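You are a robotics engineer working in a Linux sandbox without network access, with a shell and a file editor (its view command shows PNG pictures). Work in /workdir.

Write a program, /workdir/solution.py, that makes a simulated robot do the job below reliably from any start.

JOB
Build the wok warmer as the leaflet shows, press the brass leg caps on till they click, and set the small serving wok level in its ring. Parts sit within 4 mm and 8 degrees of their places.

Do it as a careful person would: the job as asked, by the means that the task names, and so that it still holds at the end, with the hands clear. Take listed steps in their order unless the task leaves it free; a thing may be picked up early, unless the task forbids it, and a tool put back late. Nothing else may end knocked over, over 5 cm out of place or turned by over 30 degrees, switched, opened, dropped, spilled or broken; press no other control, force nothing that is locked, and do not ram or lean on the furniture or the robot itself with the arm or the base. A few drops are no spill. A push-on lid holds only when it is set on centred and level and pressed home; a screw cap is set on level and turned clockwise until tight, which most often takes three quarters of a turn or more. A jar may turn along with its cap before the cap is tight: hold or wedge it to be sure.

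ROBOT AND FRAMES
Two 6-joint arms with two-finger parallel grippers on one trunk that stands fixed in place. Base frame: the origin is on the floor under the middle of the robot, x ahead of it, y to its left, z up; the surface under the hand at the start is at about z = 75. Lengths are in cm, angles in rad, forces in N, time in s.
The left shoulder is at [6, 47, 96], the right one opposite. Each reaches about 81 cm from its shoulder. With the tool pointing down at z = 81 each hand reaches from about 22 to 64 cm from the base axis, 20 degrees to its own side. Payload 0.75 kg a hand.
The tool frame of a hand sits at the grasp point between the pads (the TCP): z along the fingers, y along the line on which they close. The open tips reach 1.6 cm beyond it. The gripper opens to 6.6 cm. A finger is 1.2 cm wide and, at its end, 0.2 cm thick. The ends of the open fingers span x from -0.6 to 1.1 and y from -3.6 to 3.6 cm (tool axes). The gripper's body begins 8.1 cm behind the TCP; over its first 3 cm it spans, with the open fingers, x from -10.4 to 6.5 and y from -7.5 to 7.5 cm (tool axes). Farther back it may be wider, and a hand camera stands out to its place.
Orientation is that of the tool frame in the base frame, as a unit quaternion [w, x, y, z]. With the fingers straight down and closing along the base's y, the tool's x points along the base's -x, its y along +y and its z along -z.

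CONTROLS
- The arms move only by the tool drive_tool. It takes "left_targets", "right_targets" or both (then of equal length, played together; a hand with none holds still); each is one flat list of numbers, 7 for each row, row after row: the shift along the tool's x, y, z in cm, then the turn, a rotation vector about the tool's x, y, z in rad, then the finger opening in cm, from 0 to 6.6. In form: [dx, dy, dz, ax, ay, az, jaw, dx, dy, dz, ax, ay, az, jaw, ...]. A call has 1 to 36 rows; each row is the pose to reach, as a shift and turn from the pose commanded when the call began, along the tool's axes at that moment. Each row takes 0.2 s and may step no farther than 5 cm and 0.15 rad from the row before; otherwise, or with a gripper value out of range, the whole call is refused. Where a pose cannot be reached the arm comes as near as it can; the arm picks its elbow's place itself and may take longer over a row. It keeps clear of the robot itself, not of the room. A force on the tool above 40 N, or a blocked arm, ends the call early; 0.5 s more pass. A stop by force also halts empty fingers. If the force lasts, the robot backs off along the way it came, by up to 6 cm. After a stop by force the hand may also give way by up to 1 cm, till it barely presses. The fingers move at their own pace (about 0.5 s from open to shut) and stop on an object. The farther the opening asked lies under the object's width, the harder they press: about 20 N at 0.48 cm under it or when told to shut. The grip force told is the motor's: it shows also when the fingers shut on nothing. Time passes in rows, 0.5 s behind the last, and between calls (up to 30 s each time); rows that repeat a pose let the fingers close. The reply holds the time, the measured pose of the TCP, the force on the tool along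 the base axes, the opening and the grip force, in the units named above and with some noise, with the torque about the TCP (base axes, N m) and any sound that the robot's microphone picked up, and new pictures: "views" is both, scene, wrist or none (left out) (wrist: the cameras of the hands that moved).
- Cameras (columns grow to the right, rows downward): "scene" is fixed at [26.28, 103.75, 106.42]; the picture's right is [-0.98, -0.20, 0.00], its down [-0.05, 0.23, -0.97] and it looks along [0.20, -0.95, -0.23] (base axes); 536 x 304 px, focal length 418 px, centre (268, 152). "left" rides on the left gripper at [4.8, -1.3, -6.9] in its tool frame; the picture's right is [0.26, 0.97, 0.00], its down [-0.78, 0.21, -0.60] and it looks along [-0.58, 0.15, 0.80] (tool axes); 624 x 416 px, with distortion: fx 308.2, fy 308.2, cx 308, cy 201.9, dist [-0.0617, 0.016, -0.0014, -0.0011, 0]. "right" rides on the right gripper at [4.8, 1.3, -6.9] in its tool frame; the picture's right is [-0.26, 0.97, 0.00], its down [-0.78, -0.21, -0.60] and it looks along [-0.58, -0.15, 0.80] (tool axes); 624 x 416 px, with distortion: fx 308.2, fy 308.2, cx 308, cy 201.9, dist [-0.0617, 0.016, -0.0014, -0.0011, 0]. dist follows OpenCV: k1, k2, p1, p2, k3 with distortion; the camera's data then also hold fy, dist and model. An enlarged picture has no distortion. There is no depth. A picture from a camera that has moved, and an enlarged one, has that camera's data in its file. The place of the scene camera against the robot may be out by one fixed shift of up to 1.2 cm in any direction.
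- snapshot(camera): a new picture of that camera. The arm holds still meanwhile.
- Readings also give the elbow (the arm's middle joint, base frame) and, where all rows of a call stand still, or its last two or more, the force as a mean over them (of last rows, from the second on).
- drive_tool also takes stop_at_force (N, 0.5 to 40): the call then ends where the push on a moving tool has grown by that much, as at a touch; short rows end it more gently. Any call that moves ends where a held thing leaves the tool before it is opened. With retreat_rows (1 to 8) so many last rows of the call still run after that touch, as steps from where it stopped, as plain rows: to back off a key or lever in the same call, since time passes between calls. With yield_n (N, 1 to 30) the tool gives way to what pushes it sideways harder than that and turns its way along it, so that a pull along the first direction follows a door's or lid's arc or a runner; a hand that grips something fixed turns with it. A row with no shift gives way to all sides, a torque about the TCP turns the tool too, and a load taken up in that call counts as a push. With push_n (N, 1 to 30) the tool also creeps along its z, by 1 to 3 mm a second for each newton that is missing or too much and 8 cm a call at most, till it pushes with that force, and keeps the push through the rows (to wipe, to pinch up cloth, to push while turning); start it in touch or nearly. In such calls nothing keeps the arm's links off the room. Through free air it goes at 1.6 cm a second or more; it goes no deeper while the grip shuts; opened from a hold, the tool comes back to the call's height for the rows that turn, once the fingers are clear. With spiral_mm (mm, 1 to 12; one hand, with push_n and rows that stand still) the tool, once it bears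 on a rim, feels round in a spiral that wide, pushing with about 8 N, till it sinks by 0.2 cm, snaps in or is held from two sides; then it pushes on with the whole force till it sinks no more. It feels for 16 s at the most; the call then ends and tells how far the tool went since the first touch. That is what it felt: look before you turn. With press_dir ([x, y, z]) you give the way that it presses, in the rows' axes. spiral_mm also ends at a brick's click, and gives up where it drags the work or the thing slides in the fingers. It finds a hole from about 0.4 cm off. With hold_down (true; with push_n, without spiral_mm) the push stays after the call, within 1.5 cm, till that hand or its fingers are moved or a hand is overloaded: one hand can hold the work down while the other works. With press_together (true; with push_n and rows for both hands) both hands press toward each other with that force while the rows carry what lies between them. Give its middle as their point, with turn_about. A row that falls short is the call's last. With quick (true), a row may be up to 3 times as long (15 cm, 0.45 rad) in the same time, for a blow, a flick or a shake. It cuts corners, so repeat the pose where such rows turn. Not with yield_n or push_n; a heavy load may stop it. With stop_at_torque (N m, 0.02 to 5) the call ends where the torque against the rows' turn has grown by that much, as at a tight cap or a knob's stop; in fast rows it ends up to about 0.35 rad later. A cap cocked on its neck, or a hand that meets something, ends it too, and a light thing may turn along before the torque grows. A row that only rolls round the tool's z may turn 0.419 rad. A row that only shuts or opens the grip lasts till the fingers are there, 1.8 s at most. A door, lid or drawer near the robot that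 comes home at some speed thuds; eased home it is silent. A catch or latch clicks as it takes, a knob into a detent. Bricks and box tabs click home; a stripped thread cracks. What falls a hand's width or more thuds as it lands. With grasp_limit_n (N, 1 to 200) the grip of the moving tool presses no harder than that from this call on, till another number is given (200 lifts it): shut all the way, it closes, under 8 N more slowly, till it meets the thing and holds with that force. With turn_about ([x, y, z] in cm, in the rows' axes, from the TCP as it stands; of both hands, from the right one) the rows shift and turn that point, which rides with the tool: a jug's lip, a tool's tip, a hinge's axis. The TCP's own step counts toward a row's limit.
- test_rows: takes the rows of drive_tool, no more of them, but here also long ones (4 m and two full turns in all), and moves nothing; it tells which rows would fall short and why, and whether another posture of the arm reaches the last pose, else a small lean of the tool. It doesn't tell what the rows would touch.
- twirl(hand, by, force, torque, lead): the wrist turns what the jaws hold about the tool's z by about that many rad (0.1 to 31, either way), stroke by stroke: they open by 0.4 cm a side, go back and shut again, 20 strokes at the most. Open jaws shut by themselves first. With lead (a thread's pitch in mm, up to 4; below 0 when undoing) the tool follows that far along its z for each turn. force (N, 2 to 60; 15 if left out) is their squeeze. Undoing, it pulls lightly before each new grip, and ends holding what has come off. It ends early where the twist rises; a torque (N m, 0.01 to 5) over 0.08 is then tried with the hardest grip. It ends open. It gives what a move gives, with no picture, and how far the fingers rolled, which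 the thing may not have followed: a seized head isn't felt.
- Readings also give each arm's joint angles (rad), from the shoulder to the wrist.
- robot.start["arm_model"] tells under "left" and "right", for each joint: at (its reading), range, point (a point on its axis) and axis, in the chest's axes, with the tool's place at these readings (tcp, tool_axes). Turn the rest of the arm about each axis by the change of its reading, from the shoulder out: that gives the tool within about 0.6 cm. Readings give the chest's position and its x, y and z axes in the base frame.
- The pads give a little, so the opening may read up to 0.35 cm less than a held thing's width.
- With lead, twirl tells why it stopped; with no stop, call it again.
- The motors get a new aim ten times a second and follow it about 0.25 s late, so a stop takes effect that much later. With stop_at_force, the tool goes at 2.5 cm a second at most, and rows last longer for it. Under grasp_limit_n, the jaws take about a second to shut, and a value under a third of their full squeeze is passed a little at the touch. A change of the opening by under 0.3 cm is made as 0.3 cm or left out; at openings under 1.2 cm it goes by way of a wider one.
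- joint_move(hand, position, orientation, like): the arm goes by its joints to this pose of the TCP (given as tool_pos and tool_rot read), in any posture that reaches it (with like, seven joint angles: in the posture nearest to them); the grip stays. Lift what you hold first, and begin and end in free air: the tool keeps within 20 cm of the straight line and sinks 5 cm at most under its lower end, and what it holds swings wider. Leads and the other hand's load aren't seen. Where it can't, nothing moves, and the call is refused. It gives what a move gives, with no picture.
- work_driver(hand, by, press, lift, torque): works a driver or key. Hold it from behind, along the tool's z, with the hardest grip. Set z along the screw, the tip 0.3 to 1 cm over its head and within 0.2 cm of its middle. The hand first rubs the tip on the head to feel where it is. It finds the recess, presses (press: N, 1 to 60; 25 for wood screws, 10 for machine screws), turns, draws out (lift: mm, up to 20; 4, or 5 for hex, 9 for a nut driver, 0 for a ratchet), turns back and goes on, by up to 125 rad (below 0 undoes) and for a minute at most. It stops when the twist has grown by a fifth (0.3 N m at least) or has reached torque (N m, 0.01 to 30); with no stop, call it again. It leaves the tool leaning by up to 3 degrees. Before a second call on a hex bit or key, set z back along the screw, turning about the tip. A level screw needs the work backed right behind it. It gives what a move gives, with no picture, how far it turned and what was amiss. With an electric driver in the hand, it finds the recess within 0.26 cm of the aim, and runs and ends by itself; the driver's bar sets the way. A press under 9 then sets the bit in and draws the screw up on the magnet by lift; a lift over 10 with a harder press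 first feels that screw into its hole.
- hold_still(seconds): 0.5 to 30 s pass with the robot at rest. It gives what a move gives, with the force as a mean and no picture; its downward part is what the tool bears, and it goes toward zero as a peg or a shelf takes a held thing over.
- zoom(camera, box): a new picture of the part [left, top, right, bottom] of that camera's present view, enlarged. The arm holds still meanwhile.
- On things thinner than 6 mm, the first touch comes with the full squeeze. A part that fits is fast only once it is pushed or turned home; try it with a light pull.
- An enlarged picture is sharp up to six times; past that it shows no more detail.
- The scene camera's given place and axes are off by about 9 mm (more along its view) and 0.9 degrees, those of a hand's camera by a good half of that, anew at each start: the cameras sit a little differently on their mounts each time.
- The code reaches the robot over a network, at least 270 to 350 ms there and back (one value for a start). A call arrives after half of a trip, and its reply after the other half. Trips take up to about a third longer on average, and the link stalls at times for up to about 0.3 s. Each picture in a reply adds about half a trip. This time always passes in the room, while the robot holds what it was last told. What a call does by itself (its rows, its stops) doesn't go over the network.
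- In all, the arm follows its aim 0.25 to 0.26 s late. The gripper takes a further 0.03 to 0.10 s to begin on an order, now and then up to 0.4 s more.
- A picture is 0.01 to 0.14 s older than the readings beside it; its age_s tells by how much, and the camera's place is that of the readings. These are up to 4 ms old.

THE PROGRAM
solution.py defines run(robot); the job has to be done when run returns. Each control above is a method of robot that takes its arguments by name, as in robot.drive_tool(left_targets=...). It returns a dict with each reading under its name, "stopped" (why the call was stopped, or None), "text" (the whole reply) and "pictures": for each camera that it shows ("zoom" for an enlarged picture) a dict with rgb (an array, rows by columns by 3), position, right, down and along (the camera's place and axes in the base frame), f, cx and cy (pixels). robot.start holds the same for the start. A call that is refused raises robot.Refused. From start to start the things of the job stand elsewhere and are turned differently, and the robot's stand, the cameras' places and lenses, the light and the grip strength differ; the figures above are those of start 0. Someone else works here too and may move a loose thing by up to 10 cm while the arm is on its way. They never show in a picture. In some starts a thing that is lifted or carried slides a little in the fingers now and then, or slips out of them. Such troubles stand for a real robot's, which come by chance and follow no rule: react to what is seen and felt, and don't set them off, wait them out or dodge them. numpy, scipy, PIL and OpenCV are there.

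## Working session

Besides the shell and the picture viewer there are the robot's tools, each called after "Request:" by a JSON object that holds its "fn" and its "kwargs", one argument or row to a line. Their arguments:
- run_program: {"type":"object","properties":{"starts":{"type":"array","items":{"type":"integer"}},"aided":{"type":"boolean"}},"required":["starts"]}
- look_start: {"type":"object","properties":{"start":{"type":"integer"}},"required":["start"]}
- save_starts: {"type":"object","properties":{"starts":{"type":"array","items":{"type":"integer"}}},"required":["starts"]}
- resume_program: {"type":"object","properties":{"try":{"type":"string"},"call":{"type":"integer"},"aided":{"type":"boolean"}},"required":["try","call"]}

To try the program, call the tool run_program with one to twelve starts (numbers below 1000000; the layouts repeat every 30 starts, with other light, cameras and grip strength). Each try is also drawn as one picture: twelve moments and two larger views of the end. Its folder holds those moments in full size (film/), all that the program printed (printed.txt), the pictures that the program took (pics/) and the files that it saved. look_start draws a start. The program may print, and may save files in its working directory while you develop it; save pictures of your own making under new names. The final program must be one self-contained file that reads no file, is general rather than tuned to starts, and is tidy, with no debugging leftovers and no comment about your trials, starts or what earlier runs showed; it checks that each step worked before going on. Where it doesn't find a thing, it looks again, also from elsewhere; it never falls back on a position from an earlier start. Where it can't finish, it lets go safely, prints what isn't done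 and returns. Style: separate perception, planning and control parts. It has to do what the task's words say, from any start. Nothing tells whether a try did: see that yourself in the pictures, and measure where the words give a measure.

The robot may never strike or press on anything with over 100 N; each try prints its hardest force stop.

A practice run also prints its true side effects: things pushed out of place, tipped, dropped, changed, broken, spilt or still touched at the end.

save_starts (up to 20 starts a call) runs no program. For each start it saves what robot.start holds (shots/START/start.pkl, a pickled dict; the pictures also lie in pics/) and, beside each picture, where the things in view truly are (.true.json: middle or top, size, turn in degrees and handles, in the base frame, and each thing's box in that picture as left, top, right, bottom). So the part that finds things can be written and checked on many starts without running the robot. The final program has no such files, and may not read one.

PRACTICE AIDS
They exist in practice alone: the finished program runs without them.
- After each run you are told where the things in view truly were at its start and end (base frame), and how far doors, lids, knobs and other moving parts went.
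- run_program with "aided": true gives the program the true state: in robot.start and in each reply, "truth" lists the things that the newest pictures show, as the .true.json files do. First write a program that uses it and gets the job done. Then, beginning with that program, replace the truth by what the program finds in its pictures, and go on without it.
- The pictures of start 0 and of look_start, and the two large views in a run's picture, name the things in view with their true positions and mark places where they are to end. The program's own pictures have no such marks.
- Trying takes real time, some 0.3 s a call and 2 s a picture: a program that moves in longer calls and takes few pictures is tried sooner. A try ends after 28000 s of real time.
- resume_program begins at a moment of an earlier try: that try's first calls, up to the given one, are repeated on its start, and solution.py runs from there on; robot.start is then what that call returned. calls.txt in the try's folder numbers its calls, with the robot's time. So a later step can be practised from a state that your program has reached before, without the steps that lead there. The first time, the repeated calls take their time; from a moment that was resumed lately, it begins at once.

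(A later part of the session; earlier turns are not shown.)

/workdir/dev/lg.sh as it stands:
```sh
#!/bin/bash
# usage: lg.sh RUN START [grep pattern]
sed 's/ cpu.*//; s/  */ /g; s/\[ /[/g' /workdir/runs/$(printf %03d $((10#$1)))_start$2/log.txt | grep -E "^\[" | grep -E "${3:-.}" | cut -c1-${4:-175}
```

Request:
{"fn": "run_program", "kwargs": {
  "starts": [112,69,70,71,72,73,74,75,76,77,78,79]
}}

```text
start 112: the program ran to its end; ended at 1450 s after 675 calls; force stops 0; side effects: none; picture: runs/030_start112/film.png
truly, at the start (base frame, cm): iron warmer base middle [54.3, 17.3, 76.1], turned -113.0 degrees; burner holder middle [42.5, -0.1, 77.2], turned 99.0 degrees; blue fuel cell middle [31.2, -1.5, 77.6], turned 146.0 degrees; brass flame collar middle [32.6, -22.0, 76.5], turned -21.0 degrees; green wind plate middle [51.8, -4.5, 78.7], turned 0.0 degrees; green wind plate middle [51.8, -11.5, 78.7], turned 0.0 degrees; green wind plate middle [51.8, -18.5, 78.7], turned 0.0 degrees; warmer leg middle [60.8, -2.5, 80.6], turned -90.0 degrees; warmer leg middle [60.8, -8.5, 80.6], turned -90.0 degrees; warmer leg middle [60.8, -14.5, 80.6], turned -90.0 degrees; warmer leg middle [60.8, -20.5, 80.6], turned -90.0 degrees; black wok ring middle [38.3, 44.0, 77.4], turned -90.0 degrees; small serving wok middle [58.8, 44.0, 79.0], turned -90.0 degrees; brass leg cap middle [48.9, -15.6, 76.6], turned 70.0 degrees; brass leg cap middle [44.3, -24.5, 76.6], turned -133.0 degrees; brass leg cap middle [40.5, -21.9, 76.6], turned -74.0 degrees
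truly, at the end (base frame, cm): iron warmer base middle [47.5, 16.9, 76.1], turned -150.0 degrees; burner holder middle [47.6, 16.9, 77.3], turned 114.0 degrees; blue fuel cell middle [47.6, 16.8, 78.0], turned 176.0 degrees; brass flame collar middle [47.6, 16.8, 79.4], turned 25.0 degrees; green wind plate middle [52.5, 19.9, 78.8], turned -60.0 degrees; green wind plate middle [50.5, 11.9, 78.8], turned 30.0 degrees; green wind plate middle [51.9, -18.8, 78.7], turned 0.0 degrees; warmer leg middle [60.9, -2.4, 80.6], turned -90.0 degrees; warmer leg middle [61.0, -8.4, 80.6], turned -90.0 degrees; warmer leg middle [61.0, -14.4, 80.6], turned -90.0 degrees; warmer leg middle [61.0, -20.4, 80.6], turned -90.0 degrees; black wok ring middle [38.3, 44.0, 77.4], turned -90.0 degrees; small serving wok middle [58.8, 44.0, 79.0], turned -90.0 degrees; brass leg cap middle [49.1, -15.5, 76.6], turned 70.0 degrees; brass leg cap middle [44.5, -24.4, 76.6], turned -133.0 degrees; brass leg cap middle [40.7, -21.8, 76.6], turned -74.0 degrees
in build
    thing = self.persist(self.mount, shape, place)
  File "solution.py", line 2725, in persist
    raise Unfinished(reason)
<run_path>.Unfinished: no hand can bring a wind plate to its place
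 6 cpu 266 MB 172

start 69: the program ran to its end; ended at 2135 s after 1061 calls; force stops 0; side effects: none; picture: runs/030_start69/film.png
truly, at the start (base frame, cm): iron warmer base middle [46.0, 6.1, 76.1], turned -100.0 degrees; burner holder middle [42.7, -18.7, 77.2], turned 5.0 degrees; blue fuel cell middle [28.6, -13.7, 77.4], turned -173.0 degrees; brass flame collar middle [33.8, -31.5, 76.5], turned 46.0 degrees; green wind plate middle [51.8, -14.5, 78.7], turned 0.0 degrees; green wind plate middle [51.8, -21.5, 78.7], turned 0.0 degrees; green wind plate middle [51.8, -28.5, 78.7], turned 0.0 degrees; warmer leg middle [60.8, -12.5, 80.6], turned -90.0 degrees; warmer leg middle [60.8, -18.5, 80.6], turned -90.0 degrees; warmer leg middle [60.8, -24.5, 80.6], turned -90.0 degrees; warmer leg middle [60.8, -30.5, 80.6], turned -90.0 degrees; black wok ring middle [38.2, 33.8, 77.4], turned -88.0 degrees; small serving wok middle [58.9, 32.3, 79.0], turned -85.0 degrees; brass leg cap middle [55.0, -25.3, 76.6], turned -44.0 degrees; brass leg cap middle [49.2, -34.6, 76.6], turned -178.0 degrees; warmer parts board middle [46.8, -21.5, 76.0], turned -90.0 degrees
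truly, at the end (base frame, cm): iron warmer base middle [35.9, 3.9, 76.1], turned -86.0 degrees; burner holder middle [35.9, 3.9, 77.3], turned 39.0 degrees; green wind plate middle [41.7, 4.2, 78.8], turned 94.0 degrees; green wind plate middle [36.3, -1.9, 78.8], turned 3.0 degrees; warmer leg middle [30.7, -1.9, 80.7], turned -41.0 degrees; warmer leg middle [41.7, -1.2, 80.7], turned -71.0 degrees; warmer leg middle [30.1, 9.1, 80.7], turned -26.0 degrees; black wok ring middle [35.9, 4.0, 84.1], turned -177.0 degrees; small serving wok middle [36.0, 3.9, 86.6], turned -87.0 degrees; brass leg cap middle [41.7, -1.2, 85.1], turned 6.0 degrees; brass leg cap middle [30.7, -1.9, 85.1], turned 8.0 degrees; brass leg cap middle [30.1, 9.1, 85.1], turned -130.0 degrees; serving wok board middle [48.2, 34.2, 76.0], turned -88.0 degrees; folded work t-shirt middle [48.2, -52.9, 77.9], turned -89.0 degrees; warmer parts board middle [46.8, -21.5, 76.0], turned -90.0 degrees; folded work t-shirt middle [48.7, -52.3, 76.0], turned -91.0 degrees
done 17 cpu 242 MB 197

start 70: the program ran to its end; ended at 1899 s after 944 calls; force stops 0; side effects: none; picture: runs/030_start70/film.png
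truly, at the start (base frame, cm): iron warmer base middle [55.9, 2.5, 76.1], turned -12.0 degrees; burner holder middle [51.3, -14.4, 77.2], turned 159.0 degrees; blue fuel cell middle [36.9, -26.4, 77.6], turned 139.0 degrees; brass flame collar middle [35.1, -16.4, 76.5], turned -52.0 degrees; green wind plate middle [49.9, -19.6, 78.7], turned 0.0 degrees; green wind plate middle [49.9, -26.6, 78.7], turned 0.0 degrees; green wind plate middle [49.8, -33.6, 78.7], turned 0.0 degrees; warmer leg middle [58.9, -17.7, 80.6], turned -90.0 degrees; warmer leg middle [58.9, -23.7, 80.6], turned -90.0 degrees; warmer leg middle [58.8, -29.7, 80.6], turned -90.0 degrees; warmer leg middle [58.8, -35.7, 80.6], turned -90.0 degrees; black wok ring middle [36.8, 29.5, 77.4], turned -92.0 degrees; small serving wok middle [57.3, 28.9, 79.0], turned -92.0 degrees; brass leg cap middle [55.6, -21.9, 76.6], turned -13.0 degrees; brass leg cap middle [28.9, -36.3, 76.6], turned 69.0 degrees; brass leg cap middle [28.5, -32.3, 76.6], turned -68.0 degrees
truly, at the end (base frame, cm): iron warmer base middle [33.5, -0.4, 76.1], turned 4.0 degrees; burner holder middle [33.5, -0.4, 77.3], turned 146.0 degrees; green wind plate middle [39.3, 0.0, 78.8], turned 94.0 degrees; green wind plate middle [27.8, -0.8, 78.8], turned 94.0 degrees; warmer leg middle [28.4, -6.3, 80.7], turned -41.0 degrees; warmer leg middle [38.6, 5.5, 80.7], turned -55.0 degrees; warmer leg middle [39.4, -5.5, 80.7], turned -56.0 degrees; black wok ring middle [33.5, -0.4, 84.1], turned -176.0 degrees; small serving wok middle [33.4, -0.4, 86.6], turned -176.0 degrees; brass leg cap middle [38.6, 5.5, 85.1], turned 5.0 degrees; brass leg cap middle [28.4, -6.3, 85.1], turned 88.0 degrees; brass leg cap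 middle [39.4, -5.6, 85.1], turned -81.0 degrees; serving wok board middle [46.8, 29.2, 76.0], turned -92.0 degrees; warmer parts board middle [44.8, -26.6, 76.0], turned -90.0 degrees; folded work t-shirt middle [48.2, -57.9, 77.9], turned -89.0 degrees; folded work t-shirt middle [48.7, -57.3, 76.0], turned -91.0 degrees
done 17 cpu 225 MB 198

start 71: the program ran to its end; ended at 1867 s after 876 calls; force stops 0; side effects: none; picture: runs/030_start71/film.png
truly, at the start (base frame, cm): iron warmer base middle [51.1, 2.4, 76.1], turned 172.0 degrees; burner holder middle [41.3, -17.5, 77.2], turned -90.0 degrees; blue fuel cell middle [41.3, -26.5, 77.6], turned -90.0 degrees; brass flame collar middle [33.1, -29.9, 76.5], turned 47.0 degrees; green wind plate middle [51.8, -19.5, 78.7], turned 0.0 degrees; green wind plate middle [51.8, -26.5, 78.7], turned 0.0 degrees; green wind plate middle [51.8, -33.5, 78.7], turned 0.0 degrees; warmer leg middle [60.8, -17.5, 80.6], turned -90.0 degrees; warmer leg middle [60.8, -23.5, 80.6], turned -90.0 degrees; warmer leg middle [60.8, -29.5, 80.6], turned -90.0 degrees; warmer leg middle [60.8, -35.5, 80.6], turned -90.0 degrees; black wok ring middle [39.6, 29.3, 77.4], turned -91.0 degrees; small serving wok middle [60.1, 28.8, 79.0], turned -91.0 degrees; brass leg cap middle [32.1, -21.0, 76.6], turned 129.0 degrees; brass leg cap middle [65.5, -23.7, 75.7], turned -43.0 degrees; brass leg cap middle [26.9, -38.8, 75.7], turned 65.0 degrees
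truly, at the end (base frame, cm): iron warmer base middle [36.9, -0.3, 76.1], turned 179.0 degrees; burner holder middle [36.8, -0.3, 77.3], turned -76.0 degrees; green wind plate middle [31.3, -0.2, 78.8], turned 89.0 degrees; green wind plate middle [36.8, -6.1, 78.8], turned -1.0 degrees; green wind plate middle [42.7, -0.4, 78.8], turned 89.0 degrees; warmer leg middle [31.3, -5.7, 80.7], turned -45.0 degrees; warmer leg middle [42.3, -5.9, 80.7], turned -60.0 degrees; warmer leg middle [31.4, 5.3, 80.7], turned -29.0 degrees; warmer leg middle [42.5, 5.1, 80.7], turned -45.0 degrees; black wok ring middle [37.0, -0.3, 84.1], turned -91.0 degrees; small serving wok middle [36.9, -0.3, 86.5], turned -180.0 degrees; brass leg cap middle [31.5, 5.3, 85.2], turned 174.0 degrees; brass leg cap middle [31.3, -5.7, 85.1], turned -1.0 degrees; brass leg cap middle [42.5, 5.1, 85.1], turned 59.0 degrees; warmer parts board middle [46.8, -26.5, 76.0], turned -90.0 degrees; serving wok board middle [49.6, 29.1, 76.0], turned -91.0 degrees
done 17 cpu 291 MB 311

start 72: the program ran to its end; ended at 1990 s after 995 calls; force stops 0; side effects: none; picture: runs/030_start72/film.png
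truly, at the start (base frame, cm): iron warmer base middle [43.7, 7.6, 76.1], turned -97.0 degrees; burner holder middle [39.8, -9.0, 77.2], turned -152.0 degrees; blue fuel cell middle [40.2, -17.4, 77.6], turned -179.0 degrees; brass flame collar middle [30.3, -26.3, 76.5], turned -2.0 degrees; green wind plate middle [50.3, -14.2, 78.7], turned -2.0 degrees; green wind plate middle [50.0, -21.2, 78.7], turned -2.0 degrees; green wind plate middle [49.7, -28.2, 78.7], turned -2.0 degrees; warmer leg middle [59.4, -12.6, 80.6], turned -92.0 degrees; warmer leg middle [59.1, -18.6, 80.6], turned -92.0 degrees; warmer leg middle [58.9, -24.6, 80.6], turned -92.0 degrees; warmer leg middle [58.6, -30.6, 80.6], turned -92.0 degrees; black wok ring middle [40.0, 33.0, 77.4], turned -88.0 degrees; small serving wok middle [60.5, 33.9, 79.0], turned -88.0 degrees; brass leg cap middle [36.0, -24.4, 76.6], turned -74.0 degrees; brass leg cap middle [54.1, -32.8, 76.6], turned -125.0 degrees; brass leg cap middle [54.5, -18.8, 76.6], turned -73.0 degrees
truly, at the end (base frame, cm): iron warmer base middle [34.4, 4.6, 76.1], turned -97.0 degrees; burner holder middle [34.4, 4.7, 77.3], turned -143.0 degrees; brass flame collar middle [34.4, 4.7, 79.4], turned -9.0 degrees; green wind plate middle [40.2, 3.9, 78.8], turned 83.0 degrees; green wind plate middle [33.8, -1.2, 78.8], turned -7.0 degrees; warmer leg middle [40.5, 9.3, 80.7], turned -53.0 degrees; warmer leg middle [28.3, -0.2, 80.7], turned -51.0 degrees; warmer leg middle [39.2, -1.5, 80.7], turned -66.0 degrees; warmer leg middle [29.6, 10.7, 80.7], turned -21.0 degrees; black wok ring middle [34.4, 4.6, 84.1], turned -97.0 degrees; small serving wok middle [34.5, 4.6, 86.6], turned -97.0 degrees; brass leg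 cap middle [39.2, -1.5, 85.1], turned -66.0 degrees; brass leg cap middle [28.3, -0.2, 85.1], turned -93.0 degrees; serving wok board middle [50.0, 33.4, 76.0], turned -88.0 degrees; folded work t-shirt middle [48.2, -52.9, 77.9], turned -89.0 degrees; warmer parts board middle [45.0, -21.0, 76.0], turned -92.0 degrees
done 17 cpu 219 MB 205

start 73: the program ran to its end; ended at 1971 s after 914 calls; force stops 0; side effects: none; picture: runs/030_start73/film.png
truly, at the start (base frame, cm): iron warmer base middle [53.2, 8.4, 76.1], turned -92.0 degrees; burner holder middle [31.1, -26.6, 77.2], turned 34.0 degrees; blue fuel cell middle [43.6, -11.3, 77.6], turned -17.0 degrees; brass flame collar middle [41.3, -30.5, 76.5], turned -90.0 degrees; green wind plate middle [51.8, -14.5, 78.7], turned 0.0 degrees; green wind plate middle [51.8, -21.5, 78.7], turned 0.0 degrees; green wind plate middle [51.8, -28.5, 78.7], turned 0.0 degrees; warmer leg middle [60.8, -12.5, 80.6], turned -90.0 degrees; warmer leg middle [60.8, -18.5, 80.6], turned -90.0 degrees; warmer leg middle [60.8, -24.5, 80.6], turned -90.0 degrees; warmer leg middle [60.8, -30.5, 80.6], turned -90.0 degrees; black wok ring middle [37.5, 33.2, 77.4], turned -88.0 degrees; small serving wok middle [57.9, 33.8, 79.0], turned -88.0 degrees; brass leg cap middle [52.0, -18.5, 76.6], turned -37.0 degrees; brass leg cap middle [32.1, -11.4, 76.6], turned -141.0 degrees; brass leg cap middle [55.5, -25.8, 76.6], turned 25.0 degrees
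truly, at the end (base frame, cm): iron warmer base middle [40.3, 3.2, 76.1], turned -92.0 degrees; burner holder middle [40.3, 3.2, 77.3], turned -178.0 degrees; brass flame collar middle [40.3, 3.3, 79.4], turned -2.0 degrees; green wind plate middle [46.0, 3.0, 78.8], turned 88.0 degrees; green wind plate middle [40.0, -2.6, 78.8], turned -2.0 degrees; warmer leg middle [34.6, -2.1, 80.7], turned -93.0 degrees; warmer leg middle [45.6, -2.5, 80.7], turned -59.0 degrees; black wok ring middle [40.3, 3.2, 84.1], turned 178.0 degrees; small serving wok middle [40.4, 3.2, 86.6], turned -93.0 degrees; brass leg cap middle [45.6, -2.5, 85.1], turned 10.0 degrees; serving wok board middle [47.5, 33.5, 76.0], turned -88.0 degrees; folded work t-shirt middle [48.2, -52.9, 77.9], turned -89.0 degrees; warmer parts board middle [46.8, -21.5, 76.0], turned -90.0 degrees; folded work t-shirt middle [48.7, -52.3, 76.0], turned -91.0 degrees
done 17 cpu 297 MB 314

start 74: the program ran to its end; ended at 1811 s after 917 calls; force stops 0; side effects: none; picture: runs/030_start74/film.png
truly, at the start (base frame, cm): iron warmer base middle [54.2, 3.3, 76.1], turned -99.0 degrees; burner holder middle [38.3, -16.0, 77.2], turned 119.0 degrees; blue fuel cell middle [45.2, -27.4, 77.6], turned -90.0 degrees; brass flame collar middle [45.3, -36.4, 76.5], turned -90.0 degrees; green wind plate middle [55.7, -20.4, 78.7], turned 0.0 degrees; green wind plate middle [55.7, -27.4, 78.7], turned 0.0 degrees; green wind plate middle [55.8, -34.4, 78.7], turned 0.0 degrees; warmer leg middle [64.7, -18.3, 80.6], turned -90.0 degrees; warmer leg middle [64.7, -24.3, 80.6], turned -90.0 degrees; warmer leg middle [64.8, -30.3, 80.6], turned -90.0 degrees; warmer leg middle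 [64.8, -36.3, 80.6], turned -90.0 degrees; black wok ring middle [43.3, 29.0, 77.4], turned -90.0 degrees; small serving wok middle [63.8, 29.0, 79.0], turned -90.0 degrees; brass leg cap middle [56.1, -37.6, 76.6], turned 132.0 degrees; brass leg cap middle [50.3, -24.4, 76.6], turned -41.0 degrees; warmer parts board middle [50.7, -27.4, 76.0], turned -90.0 degrees
truly, at the end (base frame, cm): iron warmer base middle [40.5, -0.5, 76.1], turned -98.0 degrees; burner holder middle [40.5, -0.5, 77.3], turned 127.0 degrees; brass flame collar middle [40.5, -0.5, 79.4], turned -36.0 degrees; green wind plate middle [46.3, -1.2, 78.8], turned 82.0 degrees; green wind plate middle [39.8, -6.2, 78.8], turned -8.0 degrees; warmer leg middle [34.3, -5.2, 80.7], turned 8.0 degrees; warmer leg middle [45.2, -6.7, 80.7], turned -66.0 degrees; black wok ring middle [40.5, -0.5, 84.1], turned -98.0 degrees; small serving wok middle [40.6, -0.6, 86.6], turned -99.0 degrees; brass leg cap middle [34.3, -5.2, 85.2], turned 154.0 degrees; brass leg cap middle [45.2, -6.7, 85.1], turned -10.0 degrees; warmer parts board middle [50.7, -27.4, 76.0], turned -90.0 degrees; serving wok board middle [53.3, 29.0, 76.0], turned -90.0 degrees; folded work t-shirt middle [53.2, -57.9, 77.9], turned -89.0 degrees; folded work t-shirt middle [53.7, -57.3, 76.0], turned -91.0 degrees
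done 17 cpu 221 MB 193

start 75: the program ran to its end; ended at 1842 s after 879 calls; force stops 0; side effects: none; picture: runs/030_start75/film.png
truly, at the start (base frame, cm): iron warmer base middle [53.9, -4.0, 76.1], turned -178.0 degrees; burner holder middle [42.5, -22.6, 77.2], turned -84.0 degrees; blue fuel cell middle [32.1, -37.9, 77.6], turned 70.0 degrees; brass flame collar middle [41.0, -42.8, 76.5], turned -94.0 degrees; green wind plate middle [51.8, -24.5, 78.7], turned 0.0 degrees; green wind plate middle [51.8, -31.5, 78.7], turned 0.0 degrees; green wind plate middle [51.8, -38.5, 78.7], turned 0.0 degrees; warmer leg middle [60.8, -22.5, 80.6], turned -90.0 degrees; warmer leg middle [60.8, -28.5, 80.6], turned -90.0 degrees; warmer leg middle [60.8, -34.5, 80.6], turned -90.0 degrees; warmer leg middle [60.8, -40.5, 80.6], turned -90.0 degrees; black wok ring middle [37.2, 21.2, 77.4], turned -86.0 degrees; small serving wok middle [57.7, 22.6, 79.0], turned -86.0 degrees; brass leg cap middle [31.7, -44.0, 76.6], turned 50.0 degrees; brass leg cap middle [27.1, -25.7, 75.7], turned -59.0 degrees; brass leg cap middle [65.6, -45.3, 75.7], turned -11.0 degrees
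truly, at the end (base frame, cm): iron warmer base middle [36.4, -4.0, 76.1], turned 179.0 degrees; burner holder middle [36.4, -3.9, 77.3], turned -71.0 degrees; blue fuel cell middle [36.4, -3.9, 78.0], turned 99.0 degrees; brass flame collar middle [36.5, -3.9, 79.4], turned -50.0 degrees; green wind plate middle [42.2, -4.1, 78.8], turned 89.0 degrees; green wind plate middle [36.3, -9.8, 78.8], turned -1.0 degrees; warmer leg middle [30.8, -9.3, 80.7], turned -30.0 degrees; warmer leg middle [42.0, 1.4, 80.7], turned -46.0 degrees; warmer leg middle [41.7, -9.6, 80.7], turned -61.0 degrees; warmer leg middle [31.0, 1.7, 80.7], turned -16.0 degrees; black wok ring middle [36.3, -4.0, 84.1], turned -91.0 degrees; small serving wok middle [36.4, -4.0, 86.5], turned 179.0 degrees; brass leg cap middle [31.0, 1.7, 85.1], turned 19.0 degrees; brass leg cap middle [30.8, -9.3, 85.1], turned 29.0 degrees; brass leg cap middle [41.7, -9.6, 85.1], turned -166.0 degrees; brass leg cap middle [42.0, 1.4, 85.1], turned -34.0 degrees
done 17 cpu 304 MB 305

start 76: the program ran to its end; ended at 5519 s after 1733 calls; force stops 1, the hardest at 40 N; side effects: none; picture: runs/030_start76/film.png
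truly, at the start (base frame, cm): iron warmer base middle [46.6, 8.2, 76.1], turned 171.0 degrees; burner holder middle [35.8, -14.0, 77.2], turned -13.0 degrees; blue fuel cell middle [39.7, -22.2, 77.6], turned -165.0 degrees; brass flame collar middle [41.8, -29.8, 76.5], turned -93.0 degrees; green wind plate middle [53.1, -14.4, 78.7], turned -3.0 degrees; green wind plate middle [52.8, -21.4, 78.7], turned -3.0 degrees; green wind plate middle [52.4, -28.4, 78.7], turned -3.0 degrees; warmer leg middle [62.2, -12.9, 80.6], turned -93.0 degrees; warmer leg middle [61.9, -18.9, 80.6], turned -93.0 degrees; warmer leg middle [61.6, -24.9, 80.6], turned -93.0 degrees; warmer leg middle [61.3, -30.9, 80.6], turned -93.0 degrees; black wok ring middle [38.3, 34.0, 77.4], turned -90.0 degrees; small serving wok middle [58.8, 34.0, 79.0], turned -90.0 degrees; brass leg cap middle [49.9, -24.5, 76.6], turned 89.0 degrees; brass leg cap middle [36.4, -31.5, 76.6], turned -24.0 degrees; brass leg cap middle [33.1, -27.7, 76.6], turned 32.0 degrees
truly, at the end (base frame, cm): iron warmer base middle [40.6, 4.9, 76.1], turned 170.0 degrees; burner holder middle [40.6, 4.8, 77.3], turned -9.0 degrees; blue fuel cell middle [40.6, 4.9, 78.0], turned -145.0 degrees; brass flame collar middle [40.7, 4.9, 79.4], turned 32.0 degrees; green wind plate middle [46.6, 3.8, 78.8], turned 80.0 degrees; green wind plate middle [34.9, 5.9, 78.8], turned 80.0 degrees; green wind plate middle [39.7, -0.9, 78.8], turned -9.0 degrees; warmer leg middle [44.6, 4.6, 76.7], turned -178.0 degrees; warmer leg middle [47.0, 9.4, 80.7], turned -54.0 degrees; warmer leg middle [45.1, -1.5, 80.7], turned -69.0 degrees; warmer leg middle [36.1, 11.2, 80.7], turned -38.0 degrees; black wok ring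 middle [38.3, 34.0, 77.4], turned -90.0 degrees; small serving wok middle [58.8, 34.0, 79.0], turned -90.0 degrees; brass leg cap middle [49.9, -24.5, 76.6], turned 89.0 degrees; brass leg cap middle [36.4, -31.5, 76.6], turned -24.0 degrees; brass leg cap middle [33.1, -27.7, 76.6], turned 32.0 degrees
py", line 2825, in build
    thing = self.persist(self.mount, shape, place)
  File "solution.py", line 2725, in persist
    raise Unfinished(reason)
<run_path>.Unfinished: a leg is nowhere to be seen
 10 cpu 9321 MB 220

start 77: the program ran to its end; ended at 1862 s after 905 calls; force stops 0; side effects: none; picture: runs/030_start77/film.png
truly, at the start (base frame, cm): iron warmer base middle [40.5, 7.4, 76.1], turned -175.0 degrees; burner holder middle [45.7, -9.0, 77.2], turned 143.0 degrees; blue fuel cell middle [40.0, -21.7, 77.6], turned -90.0 degrees; brass flame collar middle [35.2, -30.6, 76.5], turned -136.0 degrees; green wind plate middle [50.5, -14.6, 78.7], turned 0.0 degrees; green wind plate middle [50.5, -21.6, 78.7], turned 0.0 degrees; green wind plate middle [50.6, -28.6, 78.7], turned 0.0 degrees; warmer leg middle [59.5, -12.6, 80.6], turned -90.0 degrees; warmer leg middle [59.5, -18.6, 80.6], turned -90.0 degrees; warmer leg middle [59.5, -24.6, 80.6], turned -90.0 degrees; warmer leg middle [59.6, -30.6, 80.6], turned -90.0 degrees; black wok ring middle [39.2, 34.7, 77.4], turned -94.0 degrees; small serving wok middle [59.7, 33.4, 79.0], turned -94.0 degrees; brass leg cap middle [45.4, -31.3, 76.6], turned -151.0 degrees; brass leg cap middle [33.0, -12.3, 76.6], turned 78.0 degrees; brass leg cap middle [45.2, -17.6, 76.6], turned 86.0 degrees
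truly, at the end (base frame, cm): iron warmer base middle [35.4, 3.4, 76.1], turned -178.0 degrees; burner holder middle [35.4, 3.4, 77.3], turned 130.0 degrees; brass flame collar middle [35.4, 3.4, 79.4], turned -104.0 degrees; green wind plate middle [41.3, 3.6, 78.8], turned 92.0 degrees; green wind plate middle [29.7, 3.3, 78.8], turned 92.0 degrees; green wind plate middle [35.6, -2.4, 78.8], turned 3.0 degrees; warmer leg middle [30.2, -2.3, 80.7], turned -57.0 degrees; warmer leg middle [41.2, -1.8, 80.7], turned -57.0 degrees; warmer leg middle [29.7, 8.7, 80.7], turned -26.0 degrees; black wok ring middle [35.5, 3.5, 84.1], turned -88.0 degrees; small serving wok middle [35.5, 3.5, 86.5], turned -178.0 degrees; brass leg cap middle [41.2, -1.8, 85.2], turned -118.0 degrees; brass leg cap middle [29.7, 8.7, 85.1], turned 94.0 degrees; brass leg cap middle [30.2, -2.3, 85.1], turned -59.0 degrees; serving wok board middle [49.2, 34.1, 76.0], turned -94.0 degrees; warmer parts board middle [45.5, -21.7, 76.0], turned -90.0 degrees
done 17 cpu 220 MB 198

start 78: the program ran to its end; ended at 1986 s after 976 calls; force stops 0; side effects: none; picture: runs/030_start78/film.png
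truly, at the start (base frame, cm): iron warmer base middle [53.0, 14.5, 76.1], turned -5.0 degrees; burner holder middle [45.1, -3.8, 77.2], turned -171.0 degrees; blue fuel cell middle [42.0, -13.6, 77.6], turned -62.0 degrees; brass flame collar middle [33.1, -6.4, 76.2], turned 126.0 degrees; green wind plate middle [56.8, -9.5, 78.7], turned 0.0 degrees; green wind plate middle [56.8, -16.5, 78.7], turned 0.0 degrees; green wind plate middle [56.8, -23.5, 78.7], turned 0.0 degrees; warmer leg middle [65.8, -7.5, 80.6], turned -90.0 degrees; warmer leg middle [65.8, -13.5, 80.6], turned -90.0 degrees; warmer leg middle [65.8, -19.5, 80.6], turned -90.0 degrees; warmer leg middle [65.8, -25.5, 80.6], turned -90.0 degrees; black wok ring middle [43.3, 39.0, 77.4], turned -90.0 degrees; small serving wok middle [63.8, 39.0, 79.0], turned -90.0 degrees; brass leg cap middle [62.0, -28.9, 76.6], turned 42.0 degrees; brass leg cap middle [46.7, -27.8, 76.6], turned 162.0 degrees; brass leg cap middle [49.8, -9.3, 76.6], turned 0.0 degrees
truly, at the end (base frame, cm): iron warmer base middle [43.2, 10.2, 76.1], turned -15.0 degrees; burner holder middle [43.3, 10.2, 77.3], turned -151.0 degrees; blue fuel cell middle [43.3, 10.3, 78.0], turned -122.0 degrees; brass flame collar middle [43.3, 10.2, 79.4], turned -158.0 degrees; green wind plate middle [44.6, 15.5, 78.8], turned 165.0 degrees; green wind plate middle [48.9, 8.8, 78.8], turned 75.0 degrees; green wind plate middle [37.6, 11.6, 78.8], turned 75.0 degrees; warmer leg middle [36.5, 6.3, 80.7], turned -44.0 degrees; warmer leg middle [47.2, 3.5, 80.7], turned -58.0 degrees; warmer leg middle [50.0, 14.1, 80.7], turned -106.0 degrees; black wok ring middle [43.2, 10.2, 84.1], turned -105.0 degrees; small serving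 wok middle [43.3, 10.1, 86.6], turned 164.0 degrees; brass leg cap middle [47.1, 3.5, 85.2], turned 72.0 degrees; brass leg cap middle [50.0, 14.1, 85.1], turned 103.0 degrees; brass leg cap middle [36.5, 6.3, 85.1], turned 14.0 degrees; folded work t-shirt middle [53.2, -47.9, 77.9], turned -89.0 degrees
done 17 cpu 253 MB 315

start 79: the program ran to its end; ended at 1802 s after 919 calls; force stops 0; side effects: none; picture: runs/030_start79/film.png
truly, at the start (base frame, cm): iron warmer base middle [38.8, 7.3, 76.1], turned -95.0 degrees; burner holder middle [31.4, -24.9, 77.0], turned 168.0 degrees; blue fuel cell middle [50.8, -8.8, 77.6], turned 95.0 degrees; brass flame collar middle [44.4, -30.5, 76.5], turned -86.0 degrees; green wind plate middle [53.9, -13.8, 78.7], turned 4.0 degrees; green wind plate middle [54.3, -20.8, 78.7], turned 4.0 degrees; green wind plate middle [54.8, -27.8, 78.7], turned 4.0 degrees; warmer leg middle [62.7, -11.3, 80.6], turned -86.0 degrees; warmer leg middle [63.1, -17.2, 80.6], turned -86.0 degrees; warmer leg middle [63.5, -23.2, 80.6], turned -86.0 degrees; warmer leg middle [63.9, -29.2, 80.6], turned -86.0 degrees; black wok ring middle [39.3, 35.2, 77.4], turned -94.0 degrees; small serving wok middle [59.7, 33.6, 79.0], turned -94.0 degrees; brass leg cap middle [35.3, -13.0, 76.6], turned -86.0 degrees; brass leg cap middle [43.3, -16.5, 76.6], turned -55.0 degrees; brass leg cap middle [50.4, -23.9, 76.6], turned 41.0 degrees
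truly, at the end (base frame, cm): iron warmer base middle [38.2, 3.7, 76.1], turned -84.0 degrees; burner holder middle [38.2, 3.8, 77.3], turned 67.0 degrees; green wind plate middle [44.0, 4.2, 78.8], turned 96.0 degrees; green wind plate middle [38.8, -2.0, 78.8], turned 5.0 degrees; warmer leg middle [33.2, -2.3, 80.7], turned 21.0 degrees; warmer leg middle [44.2, -1.2, 80.7], turned -52.0 degrees; black wok ring middle [38.2, 3.7, 84.1], turned -174.0 degrees; small serving wok middle [38.2, 3.7, 86.6], turned -87.0 degrees; brass leg cap middle [33.2, -2.3, 85.1], turned -81.0 degrees; brass leg cap middle [44.2, -1.2, 85.1], turned -50.0 degrees; serving wok board middle [49.3, 34.4, 76.0], turned -94.0 degrees; folded work t-shirt middle [48.2, -52.9, 77.9], turned -89.0 degrees; folded work t-shirt middle [48.7, -52.3, 76.0], turned -91.0 degrees; warmer parts board middle [49.3, -21.1, 76.0], turned -86.0 degrees
done 17 cpu 231 MB 197
```

```bash
cd /workdir/dev; ./lg.sh 030 112 "DRAW|add|TROUBLE|survey|STOPPED|TAKE|NUDGE|transfer" 170 | awk -F'[][ ]' '$2>=30' | head -70
```

```text
[30 86s] add right surprise 0.6 sup 0.73 seen 0.74 base xyz [53.08 17.51 75. ] tilt 0.0 yaw -113.3
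[32 92s] add right surprise 2.2 sup 0.67 seen 1.00 base xyz [52.8 17.96 75. ] tilt 0.0 yaw -112.6
[34 95s] add right surprise 1.0 sup 0.69 seen 0.73 base xyz [52.85 17.8 75. ] tilt 0.0 yaw -112.9
[37 102s] add left surprise 1.4 sup 0.73 seen 0.98 base xyz [54.24 17.02 75. ] tilt 0.0 yaw -113.9
[76 221s] survey 17
[76 221s] DRAW left [-0.98 0.19 0. ] 14.0
[104 271s] add left surprise 139.8 sup 0.72 seen 0.92 base xyz [41.6 17.56 75. ] tilt 0.0 yaw -129.6
[104 271s] DRAW right [-0.76 -0.65 0. ] 6.999999999999998
[126 314s] add right surprise 64.6 sup 0.71 seen 0.95 base xyz [38.19 14.69 75. ] tilt 0.0 yaw -148.7
[129 323s] add left surprise 0.6 sup 0.74 seen 0.96 base xyz [38.18 14.61 75. ] tilt 0.0 yaw -148.8
[132 331s] add right surprise 1.0 sup 0.76 seen 0.92 base xyz [38.17 14.58 75. ] tilt 0.0 yaw -148.8
[134 336s] add right surprise 1.8 sup 0.68 seen 0.81 base xyz [38.15 14.67 75. ] tilt 0.0 yaw -148.7
[138 348s] add right surprise 100.1 sup 0.64 seen 0.86 base xyz [47.32 16.68 75. ] tilt 0.0 yaw -150.1
[140 353s] add right surprise 0.4 sup 0.76 seen 0.73 base xyz [47.31 16.65 75. ] tilt 0.0 yaw -150.1
[142 358s] add right surprise 0.9 sup 0.72 seen 0.69 base xyz [47.32 16.62 75. ] tilt 0.0 yaw -150.2
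[142 358s] TAKE burner holder left xyz [42.13 -0.33 75.97] tilt 1.0 yaw 0.0 pitch 11/10 cost 1.7 to xyz [47.32 16.62 76. ] tilt 0.0 yaw -150.2
[183 433s] TAKE fuel cell left xyz [30.67 -1.54 76.2 ] tilt 0.9 yaw -0.0 pitch 1/0 cost 1.6 to xyz [47.32 16.62 76.3 ] tilt 0.0 yaw -150.2
[222 507s] transfer detour
[222 507s] TAKE flame collar right xyz [31.99 -22.06 76.09] tilt 0.4 yaw -0.0 pitch 0/0 cost 24.4 to xyz [34.35 -3.74 75.9 ] tilt 0.0 yaw 0.0
[242 557s] TAKE flame collar left xyz [34.22 -3.66 75.9 ] tilt 0.1 yaw 16.0 pitch 10/10 cost 2.2 to xyz [47.32 16.62 78.8 ] tilt 0.0 yaw -150.2
[281 627s] transfer detour
[281 627s] transfer detour
[281 627s] TAKE wind plate left xyz [51.43 -4.8 75.9 ] tilt 0.0 yaw -0.6 pitch 50/50 cost 8.9 to xyz [52.35 19.5 76. ] tilt 0.0 yaw 119.8
[322 714s] TAKE wind plate right xyz [51.35 -11.8 75.9 ] tilt 0.0 yaw -0.6 pitch 50/50 cost 6.7 to xyz [50.2 11.58 76. ] tilt 0.0 yaw 29.8
[361 784s] transfer none
[361 784s] NUDGE right side [51.24 -17.57 82.68] [52.89 -22.71 82.68]
[375 815s] TROUBLE no hand can bring a wind plate to its place | persist:2722 mount:2806 next_move:2798
[388 843s] transfer none
[388 843s] NUDGE right side [51.51 -18.85 83.37] [52.41 -23.66 83.37]
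[402 873s] TROUBLE no hand can bring a wind plate to its place | persist:2722 mount:2806 next_move:2798
[414 899s] transfer none
[414 899s] NUDGE right side [55.65 -20.71 83.33] [52.92 -19.71 83.33]
[431 933s] TROUBLE no hand can bring a wind plate to its place | persist:2722 mount:2806 next_move:2798
[443 959s] transfer none
[443 959s] NUDGE right side [51.53 -18.87 83.3 ] [52.4 -23.69 83.3 ]
[461 994s] TROUBLE no hand can bring a wind plate to its place | persist:2722 mount:2806 next_move:2798
[473 1020s] transfer none
[473 1020s] NUDGE right side [46.76 -21.57 78.09] [49.52 -20.69 78.09]
[489 1060s] TROUBLE no hand can bring a wind plate to its place | persist:2722 mount:2806 next_move:2798
[502 1092s] transfer none
[502 1092s] NUDGE right side [55.89 -19.1 83.27] [53.02 -18.68 83.27]
[521 1129s] TROUBLE no hand can bring a wind plate to its place | persist:2722 mount:2806 next_move:2798
[533 1156s] transfer none
[533 1156s] NUDGE right side [55.96 -19.08 83.37] [53.08 -18.68 83.37]
[544 1177s] TROUBLE a finger has met something | mount:2806 next_move:2795 nudge:2508 approach:2456
[544 1177s] transfer none
[544 1177s] NUDGE right side [55.78 -19.05 83.25] [52.89 -18.73 83.25]
[559 1204s] TROUBLE no hand can bring a wind plate to its place | persist:2722 mount:2806 next_move:2798
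[571 1232s] transfer none
[571 1232s] NUDGE right side [55.62 -20.3 83.39] [52.84 -19.49 83.39]
[588 1263s] TROUBLE no hand can bring a wind plate to its place | persist:2722 mount:2806 next_move:2798
[600 1289s] transfer none
[600 1289s] NUDGE right side [55.62 -20.41 83.42] [52.85 -19.55 83.42]
[617 1322s] TROUBLE no hand can bring a wind plate to its place | persist:2722 mount:2806 next_move:2798
[629 1349s] transfer none
[629 1349s] NUDGE right side [46.74 -21.62 78.17] [49.47 -20.65 78.17]
[647 1390s] TROUBLE no hand can bring a wind plate to its place | persist:2722 mount:2806 next_move:2798
[660 1422s] transfer none
[660 1422s] NUDGE right side [55.74 -18.64 83.63] [52.84 -18.47 83.63]
[675 1450s] TROUBLE no hand can bring a wind plate to its place | persist:2722 mount:2806 next_move:2798
```

```bash
cd /workdir/dev; ./lg.sh 030 76 . 230 | awk -F'[][ ]' '$2>=490' | grep -n "" | sed -n 1,90p
```

```text
1:[490 1142s] study 0.36 moved [0.19 -0.14 0.16 -0.04 -0.66 -0.51] xyz [37.81 -6.36 76.02] tilt 89.8 yaw 86.4 | 
2:[490 1142s] study rejected
3:[494 1151s] study 0.33 moved [-0.52 0.37 0.23 3.23 -0.06 1.84] xyz [69.41 -0.94 76.31] tilt 91.4 yaw 0.0 | 
4:[494 1151s] study rejected
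5:[494 1151s] search_perches leg [40.6 -2.3 82.2] t78 [43.1 -5.2 77.2] t88 [44.6 6.9 78.1] t71
6:[498 1191s] study 0.46 moved [0. 0. 0. 0. 0. 0.] xyz [45.04 -3.29 81.16] tilt 77.8 yaw -102.8 | 
7:[498 1191s] study rejected
8:[502 1201s] study 0.20 moved [7.87 0.42 0.15 4.49 -177.29 0.49] xyz [46.32 -4.56 77.2 ] tilt 89.4 yaw 95.0 | 
9:[502 1201s] study rejected
10:[507 1215s] study 0.50 moved [0. 0. 0. 0. 0. 0.] xyz [45.15 2.46 76.55] tilt 70.9 yaw -172.6 | 
11:[507 1215s] study rejected
12:[525 1250s] search leg [57.8 -38. 76.3] t90 [65.7 -13.6 76.5] t86 [50.8 -35.6 75.9] t90
13:[530 1290s] study 0.38 moved [7.64 -0.11 0.46 0.51 177.72 -5.69] xyz [60.72 -38.08 76.77] tilt 92.4 yaw 89.7 | 
14:[530 1290s] study rejected
15:[534 1299s] study 0.37 moved [0.28 0.13 -0.41 2.48 -0.06 4.07] xyz [66.65 -8.81 75.82] tilt 88.7 yaw -3.9 | 
16:[534 1299s] study rejected
17:[538 1310s] study 0.37 moved [7.84 -0.5 0.22 11. 176.27 2.08] xyz [53.91 -35.77 76.12] tilt 92.9 yaw 86.3 | 
18:[538 1310s] study rejected
19:[538 1310s] search_perches leg [41. -4.7 77.7] t74 [40.9 -1.1 83.3] t65 [42.5 -3.5 80.4] t59
20:[542 1350s] study 0.26 moved [0. 0. 0. 0. 0. 0.] xyz [36.47 -5.25 76.45] tilt 74.3 yaw 96.8 | 
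21:[542 1350s] study rejected
22:[546 1359s] study 0.35 moved [0. 0. 0. 0. 0. 0.] xyz [44.84 -2.72 81.33] tilt 65.1 yaw -112.5 | 
23:[546 1359s] study rejected
24:[550 1367s] study 0.30 moved [0. 0. 0. 0. 0. 0.] xyz [46.09 -5.33 78. ] tilt 58.8 yaw -116.3 | 
25:[550 1367s] study rejected
26:[550 1367s] TROUBLE a leg is nowhere to be seen | persist:2721 set_right:2739 find:2345
27:[550 1367s] STATE leg
28:[550 1367s] TAKE leg right xyz [61.89 -18.92 75.9 ] tilt 0.0 yaw -3.5 pitch 30/30 cost 2.2 to xyz [46.77 9.39 76. ] tilt 0.0 yaw 170.1
29:[553 1375s] inspect 0.79 moved [-0.12 -0.11 0.01 -0.05 0.02 -0. ] xyz [61.77 -19.03 75.91] tilt 0.0 yaw -3.5 | 
30:[558 1383s] clasp width 1.26 off [0.21 0.07 0.13 0.09 -0.63 0.45]
31:[564 1397s] gauge 0.83 moved [-0.12 -0.05 0.03 0.6 -0.14 -0. ] off place [0.15 -0.3 3.48 -0.24 -0.88 -0. ] | 0.00/1[0. 0. 0. 0.] 0.55/231[0.04 -0.04 0.04 0.12]
32:[574 1419s] gauge 0.82 moved [-0.07 -0.12 -0.02 0.04 -0.07 0.02] off place [-0.16 0.01 1.89 0.14 -0.17 0. ] | 0.69/18[-0.01 -0. 0.02 0.01] 0.64/204[0.12 0.01 0.01 0.12] 0.57/219[0.04 -0.05 0.05 0.08]
33:[580 1430s] lower hand off [-0.18 -0.28 0.5 -0.27 0.33 0. ]
34:[582 1431s] gauge 0.87 moved [0.24 0.31 -0. 2.49 -2.03 0. ] off place [0.07 0.04 0.49 2.21 -1.69 0.02] | 0.63/25[-0.02 -0.05 0. 0.04] 0.59/207[0.1 0.02 0. 0.2 ]
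35:[582 1431s] thread True
36:[583 1435s] seat True hand off [-0.03 -0.03 0.08 1.29 -0.72 0.01] force [2.8 4.5 2.7]
37:[587 1440s] gauge 0.80 moved [0.05 0.05 0.01 -1.22 0.79 -0.02] off place [0.03 0.01 0.1 0.07 0.07 -0. ] | 0.51/39[-0.04 -0.04 -0.03 -0.07] 0.62/210[0.1 0.01 -0. 0.17]
38:[587 1440s] STATE leg
39:[587 1440s] TAKE leg right xyz [61.16 -30.9 75.9 ] tilt 0.0 yaw -3.5 pitch 20/20 cost 1.4 to xyz [35.94 11.27 76. ] tilt 0.0 yaw 170.1
40:[590 1450s] inspect 0.78 moved [-0.18 -0.12 0.04 0.08 -0.02 -0. ] xyz [60.97 -31.02 75.94] tilt 0.1 yaw -3.5 | 
41:[597 1461s] clasp width 1.28 off [0.06 -0.07 -0.02 0.06 -0.05 0.24]
42:[604 1482s] gauge 0.86 moved [-0.06 -0.02 0.11 0.24 0.3 0.01] off place [0.26 -0.38 3.21 -0.94 -0.79 0. ] | 0.54/144[0. 0.02 -0.11 -0.05] 0.63/283[0.06 -0.01 0.05 0.06]
43:[613 1495s] gauge 0.78 moved [0.02 0.07 0.02 0.23 -0.01 0.02] off place [-0.23 0.14 1.46 -0.02 0.26 -0. ] | 0.51/131[-0.01 -0.01 -0.16 -0.06] 0.61/281[0.04 -0.02 0.04 0.03] 0.63/286[0.1 -0. 0.03 0.03]
44:[619 1506s] lower hand off [0.02 0.08 0.88 0.03 0.06 -0. ]
45:[621 1507s] gauge 0.81 moved [0.06 0.05 -0.01 0.43 -0.22 -0. ] off place [0.08 0.14 0.85 0.45 -0.15 0. ] | 0.47/126[-0.01 -0.02 -0.08 0.25] 0.60/276[0.04 -0.05 0.03 0.02]
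46:[621 1507s] thread True
47:[622 1510s] seat True hand off [0.06 0.05 0.09 0.29 0.02 0. ] force [1.2 4.3 2.6]
48:[627 1516s] gauge 0.77 moved [-0.04 -0.02 -0.01 -0. -0.18 -0.01] off place [0.02 0.03 0.09 0.29 -0.16 0. ] | 0.52/154[-0.03 -0. -0.08 0.16] 0.60/272[0.04 -0.03 0.05 0.01]
49:[627 1516s] STATE leg
50:[627 1516s] TAKE leg right xyz [61.52 -24.91 75.9 ] tilt 0.0 yaw -3.5 pitch 20/20 cost 1.2 to xyz [44.89 -1.45 76. ] tilt 0.0 yaw 170.1
51:[630 1524s] inspect 0.72 moved [-0.18 -0.07 0.01 0.06 0.06 -0. ] xyz [61.34 -24.98 75.91] tilt 0.1 yaw -3.5 | 
52:[637 1536s] clasp width 1.30 off [0.22 0.13 0.02 0.68 -0.47 0.43]
53:[643 1547s] gauge 0.86 moved [-0.16 -0.19 0.06 -0.45 -0.22 -0.03] off place [0.36 -0.12 3.81 -1.25 -1.37 -0.01] | 0.61/114[0.01 -0.03 -0.06 0.24] 0.64/323[0.07 0.09 0.07 0.14]
54:[651 1560s] gauge 0.86 moved [-0.01 0.03 0.02 0.08 0.14 -0.01] off place [-0.02 0.14 1.96 0.36 0.48 -0. ] | 0.60/111[-0.01 -0.06 -0.06 0.23] 0.75/299[0.04 0.03 0.04 0.15] 0.65/322[0.09 0.09 0.07 0.11]
55:[657 1571s] lower hand off [-0.03 -0. 0.6 0.26 0.31 -0. ]
56:[659 1572s] gauge 0.85 moved [-0.03 -0.03 0.02 -0.2 0.2 0. ] off place [-0.07 -0.04 0.56 0.13 0.48 -0. ] | 0.56/77[-0.02 -0.05 -0.04 0.14] 0.72/297[0.07 0.02 0.03 0.15]
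57:[659 1572s] thread True
58:[660 1575s] seat True hand off [-0.04 -0.01 0.05 0.27 0.18 -0. ] force [-2.8 -4.5 6.2]
59:[665 1582s] gauge 0.80 moved [-0.04 0.02 0.04 -0.35 -0.08 0. ] off place [-0.08 0.01 0.09 -0.08 0.1 0. ] | 0.57/137[-0.01 -0.06 -0. 0.1 ] 0.72/297[0.06 0.05 0.04 0.14]
60:[665 1582s] STATE leg
61:[665 1582s] FIND leg [47.73 -21.06 76.05] 4
62:[674 1600s] search leg [37.2 -34.8 75.6] t93 [43.2 -6.8 76.3] t92
63:[678 1632s] study 0.38 moved [0.3 -0.06 0.71 -0.16 -3.48 -1.19] xyz [42.2 -35.11 76.57] tilt 96.5 yaw -94.3 | 
64:[678 1632s] study rejected
65:[682 1641s] study 0.37 moved [-9.38 0.74 -0.32 -12.34 -177.97 0.36] xyz [38.51 -6.41 76.07] tilt 89.9 yaw -93.3 | 
66:[682 1641s] study rejected
67:[682 1641s] search_perches leg [41.3 -6.7 80.2] t25 [59.8 -13.7 79.2] t65 [45.8 -7. 76.3] t90
68:[686 1680s] study 0.26 moved [-0.23 0.37 0.39 -3.78 -2.15 -0.89] xyz [41.08 -4.27 76.37] tilt 21.7 yaw -0.6 | 
69:[686 1680s] study rejected
70:[690 1688s] study 0.29 moved [0. 0. 0. 0. 0. 0.] xyz [62.73 -10.6 77.24] tilt 64.9 yaw -42.5 | 
71:[690 1688s] study rejected
72:[694 1698s] study 0.35 moved [-1.28 0.34 -0.47 0.02 0.42 0.18] xyz [39.84 -6.37 75.85] tilt 90.7 yaw 87.1 | 
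73:[694 1698s] study rejected
74:[712 1735s] search leg [37.5 -6.3 76.2] t90 [29. -44. 76.1] t87 [59. -36.1 76. ] t90
75:[716 1774s] study 0.34 moved [0.41 -0.14 0.14 -0.09 -1.45 -0.36] xyz [42.65 -6.76 76.34] tilt 91.0 yaw -93.7 | 
76:[716 1774s] study rejected
77:[720 1783s] study 0.31 moved [0. 0. 0. 0. 0. 0.] xyz [28.92 -48.67 75.79] tilt 86.6 yaw 178.8 | 
78:[720 1783s] study rejected
79:[724 1792s] study 0.37 moved [0.12 0.03 -0.29 0.15 2.39 0.45] xyz [63.78 -36.32 75.7 ] tilt 87.7 yaw -93.2 | 
80:[724 1792s] study rejected
81:[724 1792s] search_perches leg [42.7 -35.1 75.8] t92 [39.6 -6.5 76.3] t91 [35.7 -7.2 77.5] t62
82:[728 1831s] study 0.37 moved [1.16 -0.09 -0.03 0.14 2.29 -0.19] xyz [48.53 -35.46 75.93] tilt 89.4 yaw -93.6 | 
83:[728 1831s] study rejected
84:[732 1839s] study 0.34 moved [-8.93 0.5 -0.11 -10.67 -178.09 2.83] xyz [35.31 -6.28 76.21] tilt 90.8 yaw -92.9 | 
85:[732 1839s] study rejected
86:[736 1848s] study 0.28 moved [0.23 -1.02 1.4 -2.06 -9.24 -9.5 ] xyz [39.86 -6.77 76.7 ] tilt 70.7 yaw -78.3 | 
87:[736 1848s] study rejected
88:[749 1874s] search leg [65.9 -13. 76.5] t86 [70.1 1.5 76.2] t86 [57.9 -36. 76. ] t90
89:[754 1915s] study 0.25 moved [0.08 7.61 0.41 178.86 -2.01 -0.55] xyz [65.95 -10.04 76.6 ] tilt 92.9 yaw 178.9 | 
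90:[754 1915s] study rejected
```

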